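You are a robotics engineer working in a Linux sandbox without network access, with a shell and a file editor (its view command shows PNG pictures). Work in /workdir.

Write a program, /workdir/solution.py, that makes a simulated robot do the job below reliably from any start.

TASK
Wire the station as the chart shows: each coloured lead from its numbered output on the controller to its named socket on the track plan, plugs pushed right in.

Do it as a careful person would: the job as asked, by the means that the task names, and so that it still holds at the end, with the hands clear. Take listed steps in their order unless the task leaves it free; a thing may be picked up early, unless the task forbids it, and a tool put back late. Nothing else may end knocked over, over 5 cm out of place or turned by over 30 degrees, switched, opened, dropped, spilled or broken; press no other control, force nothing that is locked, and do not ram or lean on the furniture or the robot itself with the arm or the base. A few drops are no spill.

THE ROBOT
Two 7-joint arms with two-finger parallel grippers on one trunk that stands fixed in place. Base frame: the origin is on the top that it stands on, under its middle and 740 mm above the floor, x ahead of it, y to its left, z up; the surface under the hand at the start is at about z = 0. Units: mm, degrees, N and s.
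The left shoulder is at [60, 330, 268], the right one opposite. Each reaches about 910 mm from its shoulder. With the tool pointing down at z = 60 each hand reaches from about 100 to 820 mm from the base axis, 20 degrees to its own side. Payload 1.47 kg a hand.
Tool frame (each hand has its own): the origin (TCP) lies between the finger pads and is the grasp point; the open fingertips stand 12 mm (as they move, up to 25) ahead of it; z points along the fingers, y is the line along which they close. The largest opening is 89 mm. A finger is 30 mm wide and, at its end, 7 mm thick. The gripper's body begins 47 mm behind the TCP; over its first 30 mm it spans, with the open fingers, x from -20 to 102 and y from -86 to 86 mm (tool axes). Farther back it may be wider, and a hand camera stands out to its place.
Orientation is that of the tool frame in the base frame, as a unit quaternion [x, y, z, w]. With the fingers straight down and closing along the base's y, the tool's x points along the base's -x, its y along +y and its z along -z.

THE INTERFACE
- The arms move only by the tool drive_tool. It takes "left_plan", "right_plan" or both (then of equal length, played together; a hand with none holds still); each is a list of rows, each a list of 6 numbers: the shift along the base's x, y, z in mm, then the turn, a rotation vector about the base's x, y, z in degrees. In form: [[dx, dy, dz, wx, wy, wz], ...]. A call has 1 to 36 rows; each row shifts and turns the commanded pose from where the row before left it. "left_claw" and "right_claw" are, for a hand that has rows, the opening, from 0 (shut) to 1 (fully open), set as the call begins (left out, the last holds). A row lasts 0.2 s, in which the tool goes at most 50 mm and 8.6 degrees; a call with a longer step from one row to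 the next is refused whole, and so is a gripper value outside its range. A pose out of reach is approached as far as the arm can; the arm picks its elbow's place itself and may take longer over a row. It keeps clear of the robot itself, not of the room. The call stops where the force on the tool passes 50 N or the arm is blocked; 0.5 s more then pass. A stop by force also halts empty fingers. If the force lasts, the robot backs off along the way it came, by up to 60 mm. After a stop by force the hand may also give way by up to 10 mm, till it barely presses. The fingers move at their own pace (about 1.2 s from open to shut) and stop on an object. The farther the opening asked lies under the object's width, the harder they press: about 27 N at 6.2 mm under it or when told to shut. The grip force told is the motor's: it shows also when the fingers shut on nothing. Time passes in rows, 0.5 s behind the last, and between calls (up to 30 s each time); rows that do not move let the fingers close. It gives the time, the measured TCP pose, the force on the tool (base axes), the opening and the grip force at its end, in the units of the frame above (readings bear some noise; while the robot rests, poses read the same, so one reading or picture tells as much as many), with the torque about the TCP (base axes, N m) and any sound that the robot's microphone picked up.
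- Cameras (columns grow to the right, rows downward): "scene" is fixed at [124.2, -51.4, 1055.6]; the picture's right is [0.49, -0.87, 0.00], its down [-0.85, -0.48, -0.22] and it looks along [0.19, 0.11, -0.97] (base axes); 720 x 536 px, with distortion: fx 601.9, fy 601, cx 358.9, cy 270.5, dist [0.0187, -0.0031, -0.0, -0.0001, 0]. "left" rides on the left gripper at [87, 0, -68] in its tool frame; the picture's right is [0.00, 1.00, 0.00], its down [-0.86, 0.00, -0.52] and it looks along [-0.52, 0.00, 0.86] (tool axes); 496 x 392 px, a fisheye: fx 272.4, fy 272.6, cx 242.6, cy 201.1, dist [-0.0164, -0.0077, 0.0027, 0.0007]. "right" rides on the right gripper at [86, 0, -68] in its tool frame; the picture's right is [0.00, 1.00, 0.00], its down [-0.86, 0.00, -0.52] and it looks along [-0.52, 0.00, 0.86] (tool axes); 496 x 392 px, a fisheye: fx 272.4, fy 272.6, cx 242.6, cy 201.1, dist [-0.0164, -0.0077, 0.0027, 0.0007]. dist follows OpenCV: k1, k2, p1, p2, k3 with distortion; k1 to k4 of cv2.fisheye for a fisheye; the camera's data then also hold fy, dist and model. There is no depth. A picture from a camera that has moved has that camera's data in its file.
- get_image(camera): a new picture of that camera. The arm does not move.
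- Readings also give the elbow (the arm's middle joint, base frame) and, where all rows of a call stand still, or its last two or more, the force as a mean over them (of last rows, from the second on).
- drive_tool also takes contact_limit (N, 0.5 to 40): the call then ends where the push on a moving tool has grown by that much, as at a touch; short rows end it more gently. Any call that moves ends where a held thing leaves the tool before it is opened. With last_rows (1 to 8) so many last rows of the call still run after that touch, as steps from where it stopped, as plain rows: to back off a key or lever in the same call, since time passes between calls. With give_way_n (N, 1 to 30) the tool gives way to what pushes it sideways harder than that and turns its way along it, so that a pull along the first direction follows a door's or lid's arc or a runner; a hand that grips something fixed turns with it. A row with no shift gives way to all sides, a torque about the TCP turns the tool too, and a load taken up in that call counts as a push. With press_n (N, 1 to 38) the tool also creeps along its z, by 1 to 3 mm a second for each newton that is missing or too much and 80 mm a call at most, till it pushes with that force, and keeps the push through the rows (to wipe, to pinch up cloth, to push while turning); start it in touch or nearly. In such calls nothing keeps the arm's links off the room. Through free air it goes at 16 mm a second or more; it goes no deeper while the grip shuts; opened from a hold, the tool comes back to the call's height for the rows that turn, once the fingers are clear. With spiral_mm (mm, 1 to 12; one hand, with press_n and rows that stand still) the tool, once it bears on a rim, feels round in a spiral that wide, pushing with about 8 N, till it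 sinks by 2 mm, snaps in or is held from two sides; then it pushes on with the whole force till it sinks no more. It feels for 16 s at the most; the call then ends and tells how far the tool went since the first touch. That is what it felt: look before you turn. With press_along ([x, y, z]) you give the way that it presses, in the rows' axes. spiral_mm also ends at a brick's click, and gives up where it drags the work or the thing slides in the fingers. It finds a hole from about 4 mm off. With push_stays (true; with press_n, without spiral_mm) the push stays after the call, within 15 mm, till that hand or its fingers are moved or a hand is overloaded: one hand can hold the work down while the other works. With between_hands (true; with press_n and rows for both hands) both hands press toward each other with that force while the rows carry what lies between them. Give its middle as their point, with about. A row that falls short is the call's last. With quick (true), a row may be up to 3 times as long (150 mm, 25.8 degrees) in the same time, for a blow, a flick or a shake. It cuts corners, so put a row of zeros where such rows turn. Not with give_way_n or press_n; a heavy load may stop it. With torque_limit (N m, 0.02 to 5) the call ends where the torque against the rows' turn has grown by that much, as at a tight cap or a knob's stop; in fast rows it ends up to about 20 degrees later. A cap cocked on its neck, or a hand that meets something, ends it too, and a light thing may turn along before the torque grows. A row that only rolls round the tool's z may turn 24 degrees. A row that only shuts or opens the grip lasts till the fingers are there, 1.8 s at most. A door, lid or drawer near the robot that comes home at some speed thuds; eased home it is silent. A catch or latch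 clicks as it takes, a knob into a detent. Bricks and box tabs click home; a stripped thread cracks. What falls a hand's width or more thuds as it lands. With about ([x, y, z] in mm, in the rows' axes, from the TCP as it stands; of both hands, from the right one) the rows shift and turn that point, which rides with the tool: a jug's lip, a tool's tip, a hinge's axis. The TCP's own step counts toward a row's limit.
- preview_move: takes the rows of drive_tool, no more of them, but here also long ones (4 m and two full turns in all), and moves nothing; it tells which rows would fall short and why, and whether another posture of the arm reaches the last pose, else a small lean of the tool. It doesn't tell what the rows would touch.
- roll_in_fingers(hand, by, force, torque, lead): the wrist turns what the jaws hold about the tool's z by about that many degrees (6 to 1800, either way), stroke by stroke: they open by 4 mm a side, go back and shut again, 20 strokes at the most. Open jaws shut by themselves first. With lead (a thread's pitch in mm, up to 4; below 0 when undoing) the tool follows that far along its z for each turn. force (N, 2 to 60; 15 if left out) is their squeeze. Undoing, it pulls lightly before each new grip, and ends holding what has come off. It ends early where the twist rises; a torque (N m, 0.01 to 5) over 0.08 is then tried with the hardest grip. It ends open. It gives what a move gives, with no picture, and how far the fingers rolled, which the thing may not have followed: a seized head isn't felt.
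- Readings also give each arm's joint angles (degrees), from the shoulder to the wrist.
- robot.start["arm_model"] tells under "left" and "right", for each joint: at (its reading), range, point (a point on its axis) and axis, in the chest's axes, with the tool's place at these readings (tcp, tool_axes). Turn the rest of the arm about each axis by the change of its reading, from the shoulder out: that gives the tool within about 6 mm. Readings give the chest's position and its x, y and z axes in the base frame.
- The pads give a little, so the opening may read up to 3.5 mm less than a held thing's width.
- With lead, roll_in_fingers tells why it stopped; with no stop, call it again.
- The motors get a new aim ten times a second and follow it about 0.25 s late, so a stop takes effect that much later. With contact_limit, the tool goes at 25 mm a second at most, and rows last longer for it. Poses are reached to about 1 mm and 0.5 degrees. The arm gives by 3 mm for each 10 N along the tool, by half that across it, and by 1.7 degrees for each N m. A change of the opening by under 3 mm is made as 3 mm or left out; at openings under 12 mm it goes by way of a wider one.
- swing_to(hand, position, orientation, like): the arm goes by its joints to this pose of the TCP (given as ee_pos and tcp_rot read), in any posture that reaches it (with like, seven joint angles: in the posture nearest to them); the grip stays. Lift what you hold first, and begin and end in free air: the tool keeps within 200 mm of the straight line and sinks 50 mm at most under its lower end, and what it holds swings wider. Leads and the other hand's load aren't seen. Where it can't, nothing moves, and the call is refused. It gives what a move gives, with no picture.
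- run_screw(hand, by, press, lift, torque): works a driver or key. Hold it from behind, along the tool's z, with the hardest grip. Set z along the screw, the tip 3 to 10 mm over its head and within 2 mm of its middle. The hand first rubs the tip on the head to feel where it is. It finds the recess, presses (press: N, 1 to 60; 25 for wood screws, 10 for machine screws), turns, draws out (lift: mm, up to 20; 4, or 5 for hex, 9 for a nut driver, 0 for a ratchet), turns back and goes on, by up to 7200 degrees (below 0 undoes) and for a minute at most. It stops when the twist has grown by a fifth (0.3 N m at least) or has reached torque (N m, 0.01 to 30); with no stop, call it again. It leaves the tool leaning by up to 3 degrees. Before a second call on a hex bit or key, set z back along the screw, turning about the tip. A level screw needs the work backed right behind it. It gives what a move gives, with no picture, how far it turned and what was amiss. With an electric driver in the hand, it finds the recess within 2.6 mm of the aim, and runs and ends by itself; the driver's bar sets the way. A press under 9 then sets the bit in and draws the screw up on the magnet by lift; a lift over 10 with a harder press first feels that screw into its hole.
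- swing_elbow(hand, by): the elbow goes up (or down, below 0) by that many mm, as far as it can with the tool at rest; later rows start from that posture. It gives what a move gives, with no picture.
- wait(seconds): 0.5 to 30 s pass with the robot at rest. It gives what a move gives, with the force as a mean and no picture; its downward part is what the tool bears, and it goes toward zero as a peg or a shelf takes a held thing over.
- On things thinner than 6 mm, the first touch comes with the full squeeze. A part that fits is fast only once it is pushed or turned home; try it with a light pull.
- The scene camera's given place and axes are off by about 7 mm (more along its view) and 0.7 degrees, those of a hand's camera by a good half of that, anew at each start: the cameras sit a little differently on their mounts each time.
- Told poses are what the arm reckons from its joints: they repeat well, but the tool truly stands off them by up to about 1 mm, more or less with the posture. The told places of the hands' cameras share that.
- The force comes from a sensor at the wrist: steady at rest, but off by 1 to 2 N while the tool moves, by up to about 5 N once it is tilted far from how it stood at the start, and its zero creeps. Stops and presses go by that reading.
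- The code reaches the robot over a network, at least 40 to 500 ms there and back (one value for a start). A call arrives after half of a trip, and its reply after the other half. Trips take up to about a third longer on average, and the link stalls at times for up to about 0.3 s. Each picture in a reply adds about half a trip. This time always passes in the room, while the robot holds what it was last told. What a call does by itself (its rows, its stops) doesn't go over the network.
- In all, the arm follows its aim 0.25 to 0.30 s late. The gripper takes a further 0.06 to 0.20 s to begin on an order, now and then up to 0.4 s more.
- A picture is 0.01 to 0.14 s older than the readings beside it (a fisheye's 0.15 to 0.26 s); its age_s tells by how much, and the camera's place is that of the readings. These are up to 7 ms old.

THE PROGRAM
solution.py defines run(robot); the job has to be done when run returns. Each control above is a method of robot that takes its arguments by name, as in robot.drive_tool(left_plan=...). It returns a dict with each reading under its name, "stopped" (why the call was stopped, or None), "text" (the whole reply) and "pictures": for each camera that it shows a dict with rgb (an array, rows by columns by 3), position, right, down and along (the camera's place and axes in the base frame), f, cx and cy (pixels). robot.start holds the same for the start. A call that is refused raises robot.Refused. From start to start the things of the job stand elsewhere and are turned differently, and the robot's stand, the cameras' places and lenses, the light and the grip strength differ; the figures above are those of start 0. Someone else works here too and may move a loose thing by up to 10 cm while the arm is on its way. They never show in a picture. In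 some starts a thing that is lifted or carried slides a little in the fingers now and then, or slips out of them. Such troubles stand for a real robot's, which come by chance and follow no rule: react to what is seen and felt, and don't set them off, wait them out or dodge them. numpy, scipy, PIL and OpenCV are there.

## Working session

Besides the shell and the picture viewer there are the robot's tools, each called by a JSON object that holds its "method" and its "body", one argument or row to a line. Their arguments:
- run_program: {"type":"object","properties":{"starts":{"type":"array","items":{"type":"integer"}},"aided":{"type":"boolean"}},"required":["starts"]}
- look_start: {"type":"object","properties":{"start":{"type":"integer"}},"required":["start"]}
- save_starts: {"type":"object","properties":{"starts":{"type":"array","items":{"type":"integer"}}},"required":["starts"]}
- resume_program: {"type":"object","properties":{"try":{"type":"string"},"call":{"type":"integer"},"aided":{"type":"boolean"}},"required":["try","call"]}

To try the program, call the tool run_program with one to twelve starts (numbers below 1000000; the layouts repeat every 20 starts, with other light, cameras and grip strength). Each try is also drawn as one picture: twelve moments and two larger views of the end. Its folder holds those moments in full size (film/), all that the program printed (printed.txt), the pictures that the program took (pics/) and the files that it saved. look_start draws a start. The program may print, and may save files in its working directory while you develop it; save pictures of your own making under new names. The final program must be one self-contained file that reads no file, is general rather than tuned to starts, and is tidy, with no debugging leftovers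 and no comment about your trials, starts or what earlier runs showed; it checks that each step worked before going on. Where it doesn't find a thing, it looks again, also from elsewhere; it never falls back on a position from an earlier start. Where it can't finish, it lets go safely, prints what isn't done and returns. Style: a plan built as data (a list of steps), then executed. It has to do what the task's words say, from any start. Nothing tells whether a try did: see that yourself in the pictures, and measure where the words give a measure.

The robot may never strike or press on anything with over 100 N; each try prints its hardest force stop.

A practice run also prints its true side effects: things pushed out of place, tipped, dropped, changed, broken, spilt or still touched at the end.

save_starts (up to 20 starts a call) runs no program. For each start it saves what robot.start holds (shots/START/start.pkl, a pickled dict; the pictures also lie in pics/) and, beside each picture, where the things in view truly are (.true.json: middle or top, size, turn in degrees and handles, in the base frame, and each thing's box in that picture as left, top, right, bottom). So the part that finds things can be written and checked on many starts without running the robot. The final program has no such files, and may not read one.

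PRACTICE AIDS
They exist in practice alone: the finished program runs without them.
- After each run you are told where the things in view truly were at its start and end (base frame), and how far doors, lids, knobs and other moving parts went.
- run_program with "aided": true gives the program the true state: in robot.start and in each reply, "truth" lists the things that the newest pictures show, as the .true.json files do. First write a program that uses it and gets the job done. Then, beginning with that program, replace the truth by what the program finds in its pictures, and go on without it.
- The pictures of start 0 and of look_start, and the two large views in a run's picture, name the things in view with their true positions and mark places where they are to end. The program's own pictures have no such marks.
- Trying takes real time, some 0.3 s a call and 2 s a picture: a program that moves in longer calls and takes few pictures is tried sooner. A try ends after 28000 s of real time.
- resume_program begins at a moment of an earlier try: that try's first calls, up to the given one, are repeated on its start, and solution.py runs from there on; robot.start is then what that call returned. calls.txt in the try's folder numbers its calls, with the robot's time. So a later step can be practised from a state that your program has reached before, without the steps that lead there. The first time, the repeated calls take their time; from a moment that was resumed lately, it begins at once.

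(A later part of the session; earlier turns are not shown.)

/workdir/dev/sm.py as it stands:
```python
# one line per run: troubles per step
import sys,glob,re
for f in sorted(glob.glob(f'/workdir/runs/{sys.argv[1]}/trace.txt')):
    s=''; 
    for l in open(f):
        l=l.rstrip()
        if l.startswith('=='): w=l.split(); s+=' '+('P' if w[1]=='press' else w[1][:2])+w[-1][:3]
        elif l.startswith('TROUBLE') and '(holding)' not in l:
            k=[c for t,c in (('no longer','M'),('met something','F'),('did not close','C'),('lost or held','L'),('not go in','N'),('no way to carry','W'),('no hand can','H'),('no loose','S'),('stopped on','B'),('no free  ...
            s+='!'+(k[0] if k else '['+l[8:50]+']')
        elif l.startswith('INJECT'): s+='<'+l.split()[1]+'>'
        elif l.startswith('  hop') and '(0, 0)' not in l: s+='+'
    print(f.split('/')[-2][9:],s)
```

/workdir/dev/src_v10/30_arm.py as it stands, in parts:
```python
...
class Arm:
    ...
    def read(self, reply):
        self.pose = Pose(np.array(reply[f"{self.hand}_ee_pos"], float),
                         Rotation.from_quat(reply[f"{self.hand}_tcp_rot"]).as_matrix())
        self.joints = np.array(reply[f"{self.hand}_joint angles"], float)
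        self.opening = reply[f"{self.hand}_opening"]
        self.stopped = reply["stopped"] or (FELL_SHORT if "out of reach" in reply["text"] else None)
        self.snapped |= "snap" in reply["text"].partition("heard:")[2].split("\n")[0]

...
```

{"method": "run_program", "body": {
  "starts": [220,221,222,230,231,233,235,237,238,247,254,257]
}}

```text
start 220: the program ran to its end; ended at 1231 s after 649 calls; force stops 0; side effects: none; picture: runs/045_start220/film.png
truly, at the start (base frame, mm): red lead middle [347.0, -247.0, 14.0]; red plug middle [237.0, -226.0, 18.0], turned 88.0 degrees; red plug middle [236.0, -259.0, 18.0], turned 88.0 degrees; blue lead middle [366.0, 230.0, 14.0]; blue plug middle [257.0, 250.0, 18.0], turned 88.0 degrees; blue plug middle [255.0, 217.0, 18.0], turned 88.0 degrees; yellow lead middle [341.0, -388.0, 14.0]; yellow plug middle [232.0, -366.0, 18.0], turned 88.0 degrees; yellow plug middle [231.0, -399.0, 18.0], turned 88.0 degrees; green lead middle [363.0, 162.0, 14.0]; green plug middle [254.0, 183.0, 18.0], turned 88.0 degrees; green plug middle [253.0, 150.0, 18.0], turned 88.0 degrees; white lead middle [369.0, 296.0, 14.0]; white plug middle [259.0, 317.0, 18.0], turned 88.0 degrees; white plug middle [258.0, 284.0, 18.0], turned 88.0 degrees; purple lead middle [344.0, -318.0, 14.0]
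truly, at the end (base frame, mm): red lead middle [300.0, -77.0, 79.0]; red plug middle [364.0, -43.0, 51.0], turned 61.0 degrees; red plug middle [253.0, 3.0, 61.0], turned 118.0 degrees; blue lead middle [364.0, 27.0, 68.0]; blue plug middle [404.0, -40.0, 51.0], turned -17.0 degrees; blue plug middle [256.0, 87.0, 61.0], turned 102.0 degrees; yellow lead middle [320.0, -75.0, 101.0]; yellow plug middle [429.0, -130.0, 52.0], turned 11.0 degrees; yellow plug middle [254.0, 45.0, 61.0], turned 118.0 degrees; green lead middle [321.0, 9.0, 67.0]; green plug middle [249.0, -80.0, 61.0], turned -1.0 degrees; green plug middle [367.0, 42.0, 52.0], turned 42.0 degrees; white lead middle [348.0, -57.0, 88.0]; white plug middle [360.0, -128.0, 51.0], turned 28.0 degrees; white plug middle [251.0, -39.0, 61.0], turned 102.0 degrees; purple lead middle [342.0, -125.0, 78.0]
The station is wired.
cpu 47 t 1231 calls 635

start 221: the program ran to its end; ended at 1291 s after 642 calls; force stops 0; side effects: none; picture: runs/045_start221/film.png
truly, at the start (base frame, mm): red lead middle [362.0, -193.0, 14.0]; red plug middle [252.0, -174.0, 18.0], turned 89.0 degrees; red plug middle [252.0, -207.0, 18.0], turned 89.0 degrees; blue lead middle [373.0, 284.0, 14.0]; blue plug middle [264.0, 303.0, 18.0], turned 89.0 degrees; blue plug middle [263.0, 270.0, 18.0], turned 89.0 degrees; yellow lead middle [359.0, -334.0, 14.0]; yellow plug middle [249.0, -314.0, 18.0], turned 89.0 degrees; yellow plug middle [248.0, -347.0, 18.0], turned 89.0 degrees; green lead middle [372.0, 216.0, 14.0]; green plug middle [262.0, 236.0, 18.0], turned 89.0 degrees; green plug middle [261.0, 203.0, 18.0], turned 89.0 degrees; white lead middle [375.0, 350.0, 14.0]; white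 plug middle [265.0, 369.0, 18.0], turned 89.0 degrees; white plug middle [264.0, 336.0, 18.0], turned 89.0 degrees; purple lead middle [361.0, -264.0, 14.0]
truly, at the end (base frame, mm): red lead middle [324.0, -21.0, 67.0]; red plug middle [376.0, 11.0, 52.0], turned 78.0 degrees; red plug middle [264.0, 56.0, 61.0], turned 117.0 degrees; blue lead middle [374.0, 81.0, 69.0]; blue plug middle [416.0, 15.0, 51.0], turned -17.0 degrees; blue plug middle [266.0, 140.0, 61.0], turned 102.0 degrees; yellow lead middle [332.0, -23.0, 100.0]; yellow plug middle [442.0, -75.0, 51.0], turned 13.0 degrees; yellow plug middle [265.0, 97.0, 61.0], turned 104.0 degrees; green lead middle [336.0, 62.0, 71.0]; green plug middle [262.0, -28.0, 61.0], turned 14.0 degrees; green plug middle [378.0, 96.0, 52.0], turned 42.0 degrees; white lead middle [359.0, -3.0, 92.0]; white plug middle [374.0, -74.0, 51.0], turned 29.0 degrees; white plug middle [263.0, 14.0, 61.0], turned 104.0 degrees; purple lead middle [345.0, -61.0, 88.0]
The station is wired.
cpu 50 t 1291 calls 628

start 222: the program ran to its end; ended at 1256 s after 642 calls; force stops 0; side effects: none; picture: runs/045_start222/film.png
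truly, at the start (base frame, mm): red lead middle [358.0, -242.0, 14.0]; red plug middle [248.0, -224.0, 18.0], turned 89.0 degrees; red plug middle [248.0, -257.0, 18.0], turned 89.0 degrees; blue lead middle [363.0, 235.0, 14.0]; blue plug middle [253.0, 253.0, 18.0], turned 89.0 degrees; blue plug middle [253.0, 220.0, 18.0], turned 89.0 degrees; yellow lead middle [357.0, -382.0, 14.0]; yellow plug middle [246.0, -364.0, 18.0], turned 89.0 degrees; yellow plug middle [246.0, -397.0, 18.0], turned 89.0 degrees; green lead middle [362.0, 168.0, 14.0]; green plug middle [253.0, 186.0, 18.0], turned 89.0 degrees; green plug middle [252.0, 153.0, 18.0], turned 89.0 degrees; white lead middle [364.0, 302.0, 14.0]; white plug middle [254.0, 320.0, 18.0], turned 89.0 degrees; white plug middle [254.0, 287.0, 18.0], turned 89.0 degrees; purple lead middle [357.0, -312.0, 14.0]
truly, at the end (base frame, mm): red lead middle [308.0, -72.0, 82.0]; red plug middle [369.0, -37.0, 52.0], turned 62.0 degrees; red plug middle [257.0, 6.0, 61.0], turned 120.0 degrees; blue lead middle [367.0, 32.0, 68.0]; blue plug middle [409.0, -33.0, 52.0], turned -16.0 degrees; blue plug middle [258.0, 90.0, 61.0], turned 105.0 degrees; yellow lead middle [326.0, -72.0, 102.0]; yellow plug middle [436.0, -123.0, 51.0], turned 13.0 degrees; yellow plug middle [257.0, 48.0, 62.0], turned 105.0 degrees; green lead middle [325.0, 12.0, 67.0]; green plug middle [255.0, -78.0, 61.0], turned 1.0 degrees; green plug middle [370.0, 48.0, 52.0], turned 43.0 degrees; white lead middle [353.0, -52.0, 88.0]; white plug middle [368.0, -122.0, 51.0], turned 29.0 degrees; white plug middle [256.0, -36.0, 62.0], turned 105.0 degrees; purple lead middle [348.0, -119.0, 79.0]
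The station is wired.
cpu 50 t 1256 calls 628

start 230: the program ran to its end; ended at 1211 s after 641 calls; force stops 0; side effects: none; picture: runs/045_start230/film.png
truly, at the start (base frame, mm): red lead middle [349.0, -238.0, 14.0]; red plug middle [239.0, -221.0, 18.0], turned 90.0 degrees; red plug middle [239.0, -254.0, 18.0], turned 90.0 degrees; blue lead middle [351.0, 239.0, 14.0]; blue plug middle [241.0, 256.0, 18.0], turned 90.0 degrees; blue plug middle [241.0, 223.0, 18.0], turned 90.0 degrees; yellow lead middle [348.0, -378.0, 14.0]; yellow plug middle [238.0, -361.0, 18.0], turned 90.0 degrees; yellow plug middle [238.0, -394.0, 18.0], turned 90.0 degrees; green lead middle [351.0, 172.0, 14.0]; green plug middle [241.0, 189.0, 18.0], turned 90.0 degrees; green plug middle [241.0, 156.0, 18.0], turned 90.0 degrees; white lead middle [351.0, 306.0, 14.0]; white plug middle [241.0, 323.0, 18.0], turned 90.0 degrees; white plug middle [241.0, 290.0, 18.0], turned 90.0 degrees; purple lead middle [349.0, -308.0, 14.0]
truly, at the end (base frame, mm): red lead middle [306.0, -64.0, 66.0]; red plug middle [359.0, -33.0, 51.0], turned 78.0 degrees; red plug middle [246.0, 9.0, 61.0], turned 120.0 degrees; blue lead middle [355.0, 36.0, 69.0]; blue plug middle [399.0, -28.0, 52.0], turned -16.0 degrees; blue plug middle [246.0, 93.0, 61.0], turned 88.0 degrees; yellow lead middle [317.0, -67.0, 98.0]; yellow plug middle [426.0, -118.0, 51.0], turned 13.0 degrees; yellow plug middle [246.0, 51.0, 62.0], turned 121.0 degrees; green lead middle [315.0, 15.0, 68.0]; green plug middle [245.0, -74.0, 61.0], turned 1.0 degrees; green plug middle [359.0, 52.0, 52.0], turned 44.0 degrees; white lead middle [343.0, -48.0, 86.0]; white plug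 middle [358.0, -118.0, 52.0], turned 30.0 degrees; white plug middle [246.0, -33.0, 61.0], turned 105.0 degrees; purple lead middle [330.0, -107.0, 88.0]
The station is wired.
cpu 50 t 1211 calls 627

start 231: the program ran to its end; ended at 1211 s after 631 calls; force stops 0; side effects: none; picture: runs/045_start231/film.png
truly, at the start (base frame, mm): red lead middle [351.0, -249.0, 14.0]; red plug middle [242.0, -228.0, 18.0], turned 88.0 degrees; red plug middle [240.0, -261.0, 18.0], turned 88.0 degrees; blue lead middle [371.0, 228.0, 14.0]; blue plug middle [262.0, 249.0, 18.0], turned 88.0 degrees; blue plug middle [261.0, 216.0, 18.0], turned 88.0 degrees; yellow lead middle [345.0, -389.0, 14.0]; yellow plug middle [236.0, -368.0, 18.0], turned 88.0 degrees; yellow plug middle [234.0, -401.0, 18.0], turned 88.0 degrees; green lead middle [368.0, 160.0, 14.0]; green plug middle [259.0, 182.0, 18.0], turned 88.0 degrees; green plug middle [258.0, 149.0, 18.0], turned 88.0 degrees; white lead middle [374.0, 294.0, 14.0]; white plug middle [265.0, 316.0, 18.0], turned 88.0 degrees; white plug middle [263.0, 283.0, 18.0], turned 88.0 degrees; purple lead middle [348.0, -319.0, 14.0]
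truly, at the end (base frame, mm): red lead middle [316.0, -76.0, 67.0]; red plug middle [368.0, -45.0, 51.0], turned 75.0 degrees; red plug middle [257.0, 2.0, 61.0], turned 118.0 degrees; blue lead middle [368.0, 24.0, 68.0]; blue plug middle [409.0, -42.0, 51.0], turned -18.0 degrees; blue plug middle [261.0, 86.0, 62.0], turned 101.0 degrees; yellow lead middle [324.0, -78.0, 100.0]; yellow plug middle [433.0, -132.0, 51.0], turned 12.0 degrees; yellow plug middle [259.0, 44.0, 61.0], turned 103.0 degrees; green lead middle [330.0, 5.0, 71.0]; green plug middle [254.0, -82.0, 61.0], turned -1.0 degrees; green plug middle [372.0, 40.0, 51.0], turned 43.0 degrees; white lead middle [352.0, -59.0, 87.0]; white plug middle [365.0, -129.0, 51.0], turned 28.0 degrees; white plug middle [256.0, -40.0, 61.0], turned 103.0 degrees; purple lead middle [337.0, -117.0, 88.0]
The station is wired.
cpu 48 t 1211 calls 617

start 233: the program ran to its end; ended at 1373 s after 652 calls; force stops 0; side effects: none; picture: runs/045_start233/film.png
truly, at the start (base frame, mm): red lead middle [322.0, -197.0, 14.0]; red plug middle [212.0, -182.0, 18.0], turned 91.0 degrees; red plug middle [212.0, -215.0, 18.0], turned 91.0 degrees; blue lead middle [316.0, 280.0, 14.0]; blue plug middle [206.0, 295.0, 18.0], turned 91.0 degrees; blue plug middle [206.0, 262.0, 18.0], turned 91.0 degrees; yellow lead middle [324.0, -338.0, 14.0]; yellow plug middle [214.0, -322.0, 18.0], turned 91.0 degrees; yellow plug middle [214.0, -355.0, 18.0], turned 91.0 degrees; green lead middle [317.0, 213.0, 14.0]; green plug middle [207.0, 228.0, 18.0], turned 91.0 degrees; green plug middle [207.0, 195.0, 18.0], turned 91.0 degrees; white lead middle [315.0, 347.0, 14.0]; white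 plug middle [205.0, 362.0, 18.0], turned 91.0 degrees; white plug middle [205.0, 329.0, 18.0], turned 91.0 degrees; purple lead middle [323.0, -268.0, 14.0]
truly, at the end (base frame, mm): red lead middle [267.0, -36.0, 98.0]; red plug middle [328.0, 8.0, 51.0], turned 64.0 degrees; red plug middle [215.0, 48.0, 61.0], turned 76.0 degrees; blue lead middle [324.0, 77.0, 68.0]; blue plug middle [368.0, 13.0, 52.0], turned -14.0 degrees; blue plug middle [214.0, 132.0, 61.0], turned 105.0 degrees; yellow lead middle [283.0, -29.0, 104.0]; yellow plug middle [397.0, -76.0, 51.0], turned 15.0 degrees; yellow plug middle [214.0, 90.0, 62.0], turned 90.0 degrees; green lead middle [283.0, 57.0, 68.0]; green plug middle [216.0, -36.0, 61.0], turned 16.0 degrees; green plug middle [327.0, 93.0, 52.0], turned 45.0 degrees; white lead middle [313.0, -7.0, 92.0]; white plug middle [329.0, -77.0, 51.0], turned 32.0 degrees; white plug middle [215.0, 6.0, 61.0], turned 121.0 degrees; purple lead middle [307.0, -71.0, 80.0]
The station is wired.
cpu 47 t 1373 calls 638

start 235: the program ran to its end; ended at 1410 s after 682 calls; force stops 0; side effects: none; picture: runs/045_start235/film.png
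truly, at the start (base frame, mm): red lead middle [363.0, -245.0, 14.0]; red plug middle [253.0, -225.0, 18.0], turned 88.0 degrees; red plug middle [252.0, -258.0, 18.0], turned 88.0 degrees; blue lead middle [378.0, 232.0, 14.0]; blue plug middle [268.0, 252.0, 18.0], turned 88.0 degrees; blue plug middle [267.0, 219.0, 18.0], turned 88.0 degrees; yellow lead middle [359.0, -385.0, 14.0]; yellow plug middle [249.0, -365.0, 18.0], turned 88.0 degrees; yellow plug middle [248.0, -398.0, 18.0], turned 88.0 degrees; green lead middle [376.0, 165.0, 14.0]; green plug middle [266.0, 185.0, 18.0], turned 88.0 degrees; green plug middle [265.0, 152.0, 18.0], turned 88.0 degrees; white lead middle [380.0, 299.0, 14.0]; white plug middle [271.0, 319.0, 18.0], turned 88.0 degrees; white plug middle [270.0, 286.0, 18.0], turned 88.0 degrees; purple lead middle [361.0, -315.0, 14.0]
truly, at the end (base frame, mm): red lead middle [326.0, -73.0, 67.0]; red plug middle [378.0, -41.0, 51.0], turned 78.0 degrees; red plug middle [267.0, 5.0, 61.0], turned 117.0 degrees; blue lead middle [378.0, 26.0, 70.0]; blue plug middle [418.0, -36.0, 52.0], turned -17.0 degrees; blue plug middle [269.0, 89.0, 61.0], turned 103.0 degrees; yellow lead middle [334.0, -74.0, 99.0]; yellow plug middle [443.0, -127.0, 51.0], turned 12.0 degrees; yellow plug middle [268.0, 47.0, 61.0], turned 104.0 degrees; green lead middle [335.0, 12.0, 68.0]; green plug middle [264.0, -79.0, 61.0], turned 0.0 degrees; green plug middle [381.0, 44.0, 51.0], turned 43.0 degrees; white lead middle [363.0, -55.0, 88.0]; white plug middle [375.0, -125.0, 52.0], turned 28.0 degrees; white plug middle [265.0, -37.0, 61.0], turned 103.0 degrees; purple lead middle [348.0, -114.0, 88.0]
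Could not plug the green lead into WEST: the plug does not go in
The station is wired.
cpu 51 t 1410 calls 666

start 237: the program ran to its end; ended at 1417 s after 698 calls; force stops 0; side effects: none; picture: runs/045_start237/film.png
truly, at the start (base frame, mm): red lead middle [392.0, -87.0, 14.0]; red plug middle [281.0, -76.0, 18.0], turned 93.0 degrees; red plug middle [283.0, -109.0, 18.0], turned 93.0 degrees; blue lead middle [368.0, 390.0, 14.0]; blue plug middle [258.0, 400.0, 18.0], turned 93.0 degrees; blue plug middle [259.0, 367.0, 18.0], turned 93.0 degrees; yellow lead middle [399.0, -227.0, 14.0]; yellow plug middle [288.0, -216.0, 18.0], turned 93.0 degrees; yellow plug middle [290.0, -249.0, 18.0], turned 93.0 degrees; green lead middle [372.0, 322.0, 14.0]; green plug middle [261.0, 334.0, 18.0], turned 93.0 degrees; green plug middle [263.0, 301.0, 18.0], turned 93.0 degrees; white lead middle [365.0, 456.0, 14.0]; white plug middle [254.0, 467.0, 18.0], turned 93.0 degrees; white plug middle [256.0, 434.0, 18.0], turned 93.0 degrees; purple lead middle [396.0, -157.0, 14.0]
truly, at the end (base frame, mm): red lead middle [340.0, 82.0, 67.0]; red plug middle [391.0, 118.0, 51.0], turned 65.0 degrees; red plug middle [276.0, 154.0, 62.0], turned 123.0 degrees; blue lead middle [385.0, 191.0, 69.0]; blue plug middle [430.0, 125.0, 51.0], turned 18.0 degrees; blue plug middle [272.0, 238.0, 62.0], turned 153.0 degrees; yellow lead middle [350.0, 82.0, 101.0]; yellow plug middle [463.0, 37.0, 51.0], turned 17.0 degrees; yellow plug middle [274.0, 197.0, 62.0], turned 107.0 degrees; green lead middle [307.0, 180.0, 81.0]; green plug middle [280.0, 71.0, 61.0], turned 108.0 degrees; green plug middle [386.0, 203.0, 52.0], turned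 125.0 degrees; white lead middle [369.0, 110.0, 84.0]; white plug middle [395.0, 33.0, 51.0], turned 94.0 degrees; white plug middle [278.0, 113.0, 61.0], turned 108.0 degrees; purple lead middle [365.0, 45.0, 92.0]
The station is wired.
cpu 57 t 1416 calls 666

start 238: the program ran to its end; ended at 1382 s after 633 calls; force stops 0; side effects: none; picture: runs/045_start238/film.png
truly, at the start (base frame, mm): red lead middle [340.0, -244.0, 14.0]; red plug middle [231.0, -217.0, 18.0], turned 85.0 degrees; red plug middle [228.0, -250.0, 18.0], turned 85.0 degrees; blue lead middle [383.0, 232.0, 14.0]; blue plug middle [275.0, 258.0, 18.0], turned 85.0 degrees; blue plug middle [272.0, 225.0, 18.0], turned 85.0 degrees; yellow lead middle [327.0, -384.0, 14.0]; yellow plug middle [219.0, -357.0, 18.0], turned 85.0 degrees; yellow plug middle [216.0, -389.0, 18.0], turned 85.0 degrees; green lead middle [377.0, 165.0, 14.0]; green plug middle [269.0, 191.0, 18.0], turned 85.0 degrees; green plug middle [266.0, 158.0, 18.0], turned 85.0 degrees; white lead middle [389.0, 298.0, 14.0]; white plug middle [281.0, 325.0, 18.0], turned 85.0 degrees; white plug middle [278.0, 292.0, 18.0], turned 85.0 degrees; purple lead middle [333.0, -314.0, 14.0]
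truly, at the end (base frame, mm): red lead middle [314.0, -68.0, 68.0]; red plug middle [367.0, -40.0, 51.0], turned 72.0 degrees; red plug middle [259.0, 11.0, 61.0], turned 115.0 degrees; blue lead middle [370.0, 29.0, 68.0]; blue plug middle [407.0, -39.0, 51.0], turned -20.0 degrees; blue plug middle [266.0, 95.0, 62.0], turned 97.0 degrees; yellow lead middle [321.0, -72.0, 98.0]; yellow plug middle [427.0, -131.0, 51.0], turned 9.0 degrees; yellow plug middle [262.0, 53.0, 62.0], turned 101.0 degrees; green lead middle [329.0, 13.0, 71.0]; green plug middle [251.0, -72.0, 61.0], turned 11.0 degrees; green plug middle [375.0, 44.0, 52.0], turned 39.0 degrees; white lead middle [351.0, -52.0, 86.0]; white plug middle [359.0, -125.0, 51.0], turned 25.0 degrees; white plug middle [255.0, -30.0, 61.0], turned 101.0 degrees; purple lead middle [331.0, -110.0, 87.0]
The station is wired.
cpu 48 t 1382 calls 619

start 247: the program ran to its end; ended at 1261 s after 649 calls; force stops 0; side effects: none; picture: runs/045_start247/film.png
truly, at the start (base frame, mm): red lead middle [288.0, -150.0, 14.0]; red plug middle [178.0, -133.0, 18.0], turned 90.0 degrees; red plug middle [178.0, -166.0, 18.0], turned 90.0 degrees; blue lead middle [288.0, 327.0, 14.0]; blue plug middle [178.0, 344.0, 18.0], turned 90.0 degrees; blue plug middle [178.0, 311.0, 18.0], turned 90.0 degrees; yellow lead middle [289.0, -290.0, 14.0]; yellow plug middle [178.0, -273.0, 18.0], turned 90.0 degrees; yellow plug middle [178.0, -306.0, 18.0], turned 90.0 degrees; green lead middle [288.0, 260.0, 14.0]; green plug middle [178.0, 277.0, 18.0], turned 90.0 degrees; green plug middle [178.0, 244.0, 18.0], turned 90.0 degrees; white lead middle [288.0, 394.0, 14.0]; white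 plug middle [178.0, 411.0, 18.0], turned 90.0 degrees; white plug middle [178.0, 378.0, 18.0], turned 90.0 degrees; purple lead middle [289.0, -220.0, 14.0]
truly, at the end (base frame, mm): red lead middle [229.0, 19.0, 77.0]; red plug middle [297.0, 55.0, 51.0], turned 63.0 degrees; red plug middle [184.0, 97.0, 61.0], turned 90.0 degrees; blue lead middle [294.0, 126.0, 71.0]; blue plug middle [337.0, 60.0, 51.0], turned 30.0 degrees; blue plug middle [184.0, 181.0, 62.0], turned 135.0 degrees; yellow lead middle [250.0, 18.0, 101.0]; yellow plug middle [365.0, -30.0, 51.0], turned 14.0 degrees; yellow plug middle [184.0, 139.0, 62.0], turned 104.0 degrees; green lead middle [238.0, 98.0, 90.0]; green plug middle [184.0, 13.0, 61.0], turned 45.0 degrees; green plug middle [297.0, 140.0, 52.0], turned 74.0 degrees; white lead middle [274.0, 15.0, 77.0]; white plug middle [297.0, -30.0, 52.0], turned 30.0 degrees; white plug middle [184.0, 55.0, 62.0], turned 75.0 degrees; purple lead middle [279.0, -24.0, 76.0]
The station is wired.
cpu 47 t 1261 calls 635

start 254: the program ran to its end; ended at 1333 s after 699 calls; force stops 0; side effects: none; picture: runs/045_start254/film.png
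truly, at the start (base frame, mm): red lead middle [288.0, -250.0, 14.0]; red plug middle [178.0, -233.0, 18.0], turned 90.0 degrees; red plug middle [178.0, -266.0, 18.0], turned 90.0 degrees; blue lead middle [288.0, 227.0, 14.0]; blue plug middle [178.0, 244.0, 18.0], turned 90.0 degrees; blue plug middle [178.0, 211.0, 18.0], turned 90.0 degrees; yellow lead middle [289.0, -390.0, 14.0]; yellow plug middle [178.0, -373.0, 18.0], turned 90.0 degrees; yellow plug middle [178.0, -406.0, 18.0], turned 90.0 degrees; green lead middle [288.0, 160.0, 14.0]; green plug middle [178.0, 177.0, 18.0], turned 90.0 degrees; green plug middle [178.0, 144.0, 18.0], turned 90.0 degrees; white lead middle [288.0, 294.0, 14.0]; white plug middle [178.0, 311.0, 18.0], turned 90.0 degrees; white plug middle [178.0, 278.0, 18.0], turned 90.0 degrees; purple lead middle [289.0, -320.0, 14.0]
truly, at the end (base frame, mm): red lead middle [241.0, -72.0, 64.0]; red plug middle [297.0, -45.0, 51.0], turned 78.0 degrees; red plug middle [184.0, -3.0, 62.0], turned 135.0 degrees; blue lead middle [295.0, 21.0, 71.0]; blue plug middle [337.0, -40.0, 52.0], turned -16.0 degrees; blue plug middle [184.0, 81.0, 61.0], turned 75.0 degrees; yellow lead middle [252.0, -82.0, 106.0]; yellow plug middle [365.0, -130.0, 52.0], turned 14.0 degrees; yellow plug middle [184.0, 39.0, 61.0], turned 75.0 degrees; green lead middle [251.0, 5.0, 67.0]; green plug middle [184.0, -87.0, 61.0], turned 1.0 degrees; green plug middle [297.0, 40.0, 51.0], turned 44.0 degrees; white lead middle [282.0, -60.0, 86.0]; white plug middle [297.0, -130.0, 52.0], turned 31.0 degrees; white plug middle [184.0, -45.0, 61.0], turned 105.0 degrees; purple lead middle [280.0, -130.0, 79.0]
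Could not plug the green lead into output 5: the fingers met something over the plug
Could not plug the green lead into output 5: the fingers met something over the plug
The station is wired.
cpu 54 t 1333 calls 677

start 257: the program ran to its end; ended at 1381 s after 685 calls; force stops 0; side effects: none; picture: runs/045_start257/film.png
truly, at the start (base frame, mm): red lead middle [392.0, -87.0, 14.0]; red plug middle [281.0, -76.0, 18.0], turned 93.0 degrees; red plug middle [283.0, -109.0, 18.0], turned 93.0 degrees; blue lead middle [368.0, 390.0, 14.0]; blue plug middle [258.0, 400.0, 18.0], turned 93.0 degrees; blue plug middle [259.0, 367.0, 18.0], turned 93.0 degrees; yellow lead middle [399.0, -227.0, 14.0]; yellow plug middle [288.0, -216.0, 18.0], turned 93.0 degrees; yellow plug middle [290.0, -249.0, 18.0], turned 93.0 degrees; green lead middle [372.0, 322.0, 14.0]; green plug middle [261.0, 334.0, 18.0], turned 93.0 degrees; green plug middle [263.0, 301.0, 18.0], turned 93.0 degrees; white lead middle [365.0, 456.0, 14.0]; white plug middle [254.0, 467.0, 18.0], turned 93.0 degrees; white plug middle [256.0, 434.0, 18.0], turned 93.0 degrees; purple lead middle [396.0, -157.0, 14.0]
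truly, at the end (base frame, mm): red lead middle [339.0, 88.0, 63.0]; red plug middle [391.0, 118.0, 51.0], turned 81.0 degrees; red plug middle [276.0, 154.0, 61.0], turned 137.0 degrees; blue lead middle [384.0, 191.0, 69.0]; blue plug middle [430.0, 125.0, 52.0], turned 17.0 degrees; blue plug middle [272.0, 238.0, 61.0], turned 152.0 degrees; yellow lead middle [348.0, 80.0, 100.0]; yellow plug middle [463.0, 37.0, 52.0], turned 16.0 degrees; yellow plug middle [274.0, 196.0, 61.0], turned 107.0 degrees; green lead middle [342.0, 166.0, 68.0]; green plug middle [280.0, 71.0, 61.0], turned 18.0 degrees; green plug middle [386.0, 203.0, 52.0], turned 48.0 degrees; white lead middle [376.0, 103.0, 88.0]; white plug middle [395.0, 34.0, 51.0], turned 33.0 degrees; white plug middle [278.0, 113.0, 61.0], turned 108.0 degrees; purple lead middle [365.0, 46.0, 90.0]
The station is wired.
cpu 55 t 1381 calls 654
```

```bash
cd /workdir/dev; python3 sm.py '045*'; cat > t76.py <<'E'
import glob,collections,numpy as np,sys
T=[];miss=[]
for f in sorted(glob.glob('/workdir/runs/%s/trace.txt'%sys.argv[1])):
    L=open(f).read().split('\n'); 
    for i,l in enumerate(L):
        if l.startswith('== '): cur=l[3:]
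        if l=='  regrip':
            seg=L[i:i+9]; t=[x for x in seg if 'taken at' in x]; p=[x for x in seg if 'push 25' in x]
            if t and p: T.append((float(t[0].split()[-1])-float(p[0].split()[3]),f[-13:-10],cur))
            else: miss.append((f[-13:-10],cur,[x[:170] for x in seg[:5]]))
        if l.startswith('  seated?'): h=eval(l[10:],{'inf':99}); print(f[-13:-10],'max %.1f'%max(h.values()),end='; ')
print(); print(len(T),sorted(collections.Counter((np.round(np.array([t[0] for t in T])*2)/2).tolist()).items()))
print([(round(t[0],1),*t[1:]) for t in T if t[0]>1.4 or t[0]<-0.7])
for m in miss: print(m)
E
python3 t76.py '045*'; awk '/^== green WEST/{f=1} /^== green output/{f=0} f' ../runs/045_start235/trace.txt | grep -E "==|push|hop|socket|close look|TROUBLE|down to|carry" | head -30
```

```text
220  grWES+ gr5 reMAI re3 bl1 blLOO pu7 puSIG wh4 whEAS yeYAR ye2 orLAM or6
221  reMAI re3 grWES gr5 bl1 blLOO pu7 puSIG wh4 whEAS yeYAR ye2 orLAM or6
222  grWES gr5 reMAI re3 bl1 blLOO pu7 puSIG wh4 whEAS yeYAR ye2 orLAM or6
230  reMAI+ re3 grWES gr5 bl1 blLOO pu7 puSIG wh4 whEAS yeYAR ye2 orLAM or6
231  reMAI re3 grWES gr5 bl1 blLOO pu7 puSIG wh4 whEAS yeYAR ye2 orLAM or6
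233  grWES gr5 reMAI re3 bl1 blLOO pu7 puSIG wh4 whEAS yeYAR ye2 orLAM or6
235  reMAI re3 grWES+!N grWES gr5 bl1 blLOO pu7 puSIG wh4 whEAS yeYAR ye2 orLAM or6
237  grWES gr5 reMAI re3 bl1 blLOO pu7 puSIG wh4 whEAS yeYAR ye2+ orLAM or6
238  reMAI re3 grWES gr5 bl1 blLOO pu7 puSIG wh4 whEAS yeYAR ye2 orLAM or6
247  grWES gr5 reMAI re3 bl1 blLOO pu7 puSIG wh4 whEAS yeYAR ye2 orLAM or6
254  reMAI re3 grWES gr5!F gr5!F gr5 bl1 blLOO pu7 puSIG wh4 whEAS yeYAR ye2 orLAM or6
257  reMAI re3 grWES gr5 bl1 blLOO pu7 puSIG wh4 whEAS yeYAR ye2 orLAM or6
220 max 1.0; 221 max 1.0; 222 max 0.5; 230 max 0.5; 231 max 1.0; 233 max 1.0; 235 max 1.0; 237 max 1.0; 238 max 1.0; 247 max 1.0; 254 max 1.5; 257 max 1.0; 
168 [(0.0, 43), (0.5, 41), (1.0, 22), (1.5, 11), (2.0, 13), (2.5, 20), (3.0, 12), (3.5, 1), (4.0, 2), (5.0, 1), (6.0, 1), (8.0, 1)]
[(1.5, '221', 'orange LAMPS'), (2.2, '222', 'green WEST'), (1.8, '222', 'green output 5'), (3.2, '222', 'red MAIN'), (1.5, '222', 'red output 3'), (2.2, '222', 'blue LOOP'), (1.8, '222', 'purple output 7'), (2.4, '222', 'white output 4'), (2.5, '222', 'orange output 6'), (2.9, '230', 'red MAIN'), (2.8, '230', 'green WEST'), (2.8, '230', 'green output 5'), (3.2, '230', 'blue output 1'), (2.4, '230', 'blue LOOP'), (1.9, '230', 'purple output 7'), (2.6, '230', 'white output 4'), (2.3, '230', 'white EAST'), (3.1, '230', 'yellow output 2'), (2.5, '230', 'orange LAMPS'), (2.7, '230', 'orange output 6'), (1.5, '231', 'red MAIN'), (2.6, '231', 'green output 5'), (2.3, '231', 'blue output 1'), (1.8, '231', 'purple output 7'), (1.6, '231', 'purple SIGNAL'), (1.5, '231', 'white output 4'), (2.2, '231', 'orange LAMPS'), (1.7, '231', 'orange output 6'), (6.0, '233', 'green WEST'), (2.6, '233', 'red MAIN'), (1.9, '235', 'yellow output 2'), (2.2, '235', 'orange output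 6'), (4.8, '237', 'green WEST'), (4.1, '237', 'red MAIN'), (3.0, '237', 'blue output 1'), (2.3, '237', 'purple output 7'), (3.2, '237', 'purple SIGNAL'), (1.6, '237', 'yellow output 2'), (1.7, '237', 'orange LAMPS'), (2.4, '237', 'orange output 6'), (4.0, '238', 'green WEST'), (1.7, '238', 'green output 5'), (2.3, '238', 'blue output 1'), (2.5, '238', 'orange LAMPS'), (1.9, '247', 'green output 5'), (1.9, '247', 'red MAIN'), (3.1, '247', 'blue output 1'), (3.0, '247', 'purple output 7'), (2.5, '247', 'purple SIGNAL'), (2.8, '247', 'white EAST'), (2.3, '247', 'orange LAMPS'), (2.3, '247', 'orange output 6'), (3.7, '254', 'green WEST'), (7.9, '254', 'blue LOOP'), (1.5, '254', 'yellow YARD'), (2.3, '254', 'orange output 6'), (1.9, '257', 'blue output 1'), (2.6, '257', 'purple output 7'), (3.2, '257', 'purple SIGNAL'), (2.7, '257', 'orange LAMPS'), (2.2, '257', 'orange output 6')]
== green WEST
  close look [0.5 0.  0. ] -0.0 0.87
  down to [0.1 0.2 0.6] touched 1.7
  carry yaw -47 cost 0.06 best -47
  socket [0.3 0.4 0. ]
  hop (0, 0)
    push 3.5 short 9.7 [-0.4  0.3] 
    push 9 short 9.5 [-0.6  0.7] 
    push 16 short 9.4 [-1.5  0.6] 
  hop (-2.5, 0)
    push 3.5 short 9.6 [-2.5  0.5] 
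    push 9 short 5.6 [-2.5  0.4] 
    push 16 short 4.7 [-3.4  1.2] 
    push 25 short 1.9 [-4.7  0.4] 
TROUBLE (holding) the plug does not go in
  carry yaw -2 cost 0.06 best -2
TROUBLE the plug does not go in
== green WEST
  close look [ 0.1 -0.2  0. ] 0.2 0.85
  down to [ 0.2 -0.4 -3.2]  8.2
  carry yaw -47 cost 0.05 best -47
  socket [-0.2  0.5  0. ]
  hop (0, 0)
    push 3.5 short 9.5 [ 0.9 -0.6] 
    push 9 short 5.6 [ 0.4 -0.6] 
    push 16 short 1.2 [ 0.2 -0.2] SNAP
    push 25 short 1.0 [-0.1 -0.3] SNAP
    push 25 short 2.7 [-0.4 -0. ] SNAP
```

```bash
cd /workdir/dev; ls; wc -l src/*.py; cat tidy.py
```

```text
ba0.pkl
ba0.py
build.sh
cal194.pkl
cam.py
charts.pkl
dbg.py
dry.py
e1.py
e2.py
e3.py
e46.py
e47.py
e48.py
e49.py
e50.py
e51.py
e52.py
e53.py
e54.py
e55.py
e56.py
ed.py
final_v10.py
final_v9.py
fits65.pkl
g1.py
g2.py
g3.py
g4.py
g5.py
h_194.py
h_194b.py
h_fork.py
h_probe.py
h_res.py
h_state.py
h_sweep.py
h_twist.py
inject.py
insp.py
iset.py
kin.py
lib0.py
load.py
mk5.py
mkres.py
mkset.py
mont.py
out53.pkl
out71.pkl
patches.pkl
pushes.pkl
rings.pkl
set027.pkl
set032.pkl
set035.pkl
set039.pkl
set17.pkl
set18.pkl
set52.pkl
sm.py
src
src_v1
src_v10
src_v2
src_v3
src_v4
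src_v4b
src_v5
src_v6
src_v7
src_v8
src_v9
state.py
survey5.pkl
t1.py
t10.py
t11.py
t12.py
t13.py
t14.py
t15.py
t16.py
t17.py
t18.py
t19.py
t2.py
t20.py
t21.py
t22.py
t23.py
t24.py
t25.py
t26.py
t27.py
t28.py
t29.py
t3.py
t30.py
t31.py
t32.py
t33.py
t34.py
t35.py
t36.py
t37.py
t38.py
t39.py
t4.py
t40.py
t41.py
t42.py
t43.py
t44.py
t45.py
t46.py
t47.py
t48.py
t49.py
t4x.py
t5.py
t50.py
t51.py
t52.py
t53.py
t54.py
t55.py
t56.py
t57.py
t58.py
t59.py
t6.py
t60.py
t61.py
t62.py
t63.py
t64.py
t65.py
t66.py
t67.py
t68.py
t69.py
t7.py
t70.py
t71.py
t72.py
t73.py
t74.py
t75.py
t76.py
t8.py
t9.py
tidy.py
tr.sh
tr2.sh
verify.py
zoom.py
zoomd.py
  289 src/10_base.py
  254 src/20_plugs.py
   71 src/22_chart.py
  157 src/25_room.py
  158 src/30_arm.py
  111 src/35_route.py
  525 src/50_job.py
 1565 total
import glob,re
s=''.join(open(f).read() for f in sorted(glob.glob('/workdir/dev/src/*.py')))
s=s.replace('''            except Trouble as trouble:
                note("TROUBLE (holding)", trouble)
''','''            except Trouble:
''')
s=re.sub(r'(?m)^ *note\(.*\n','',s)
assert 'note(' not in s
open('/workdir/solution.py','w').write(s.rstrip()+'\n')
```

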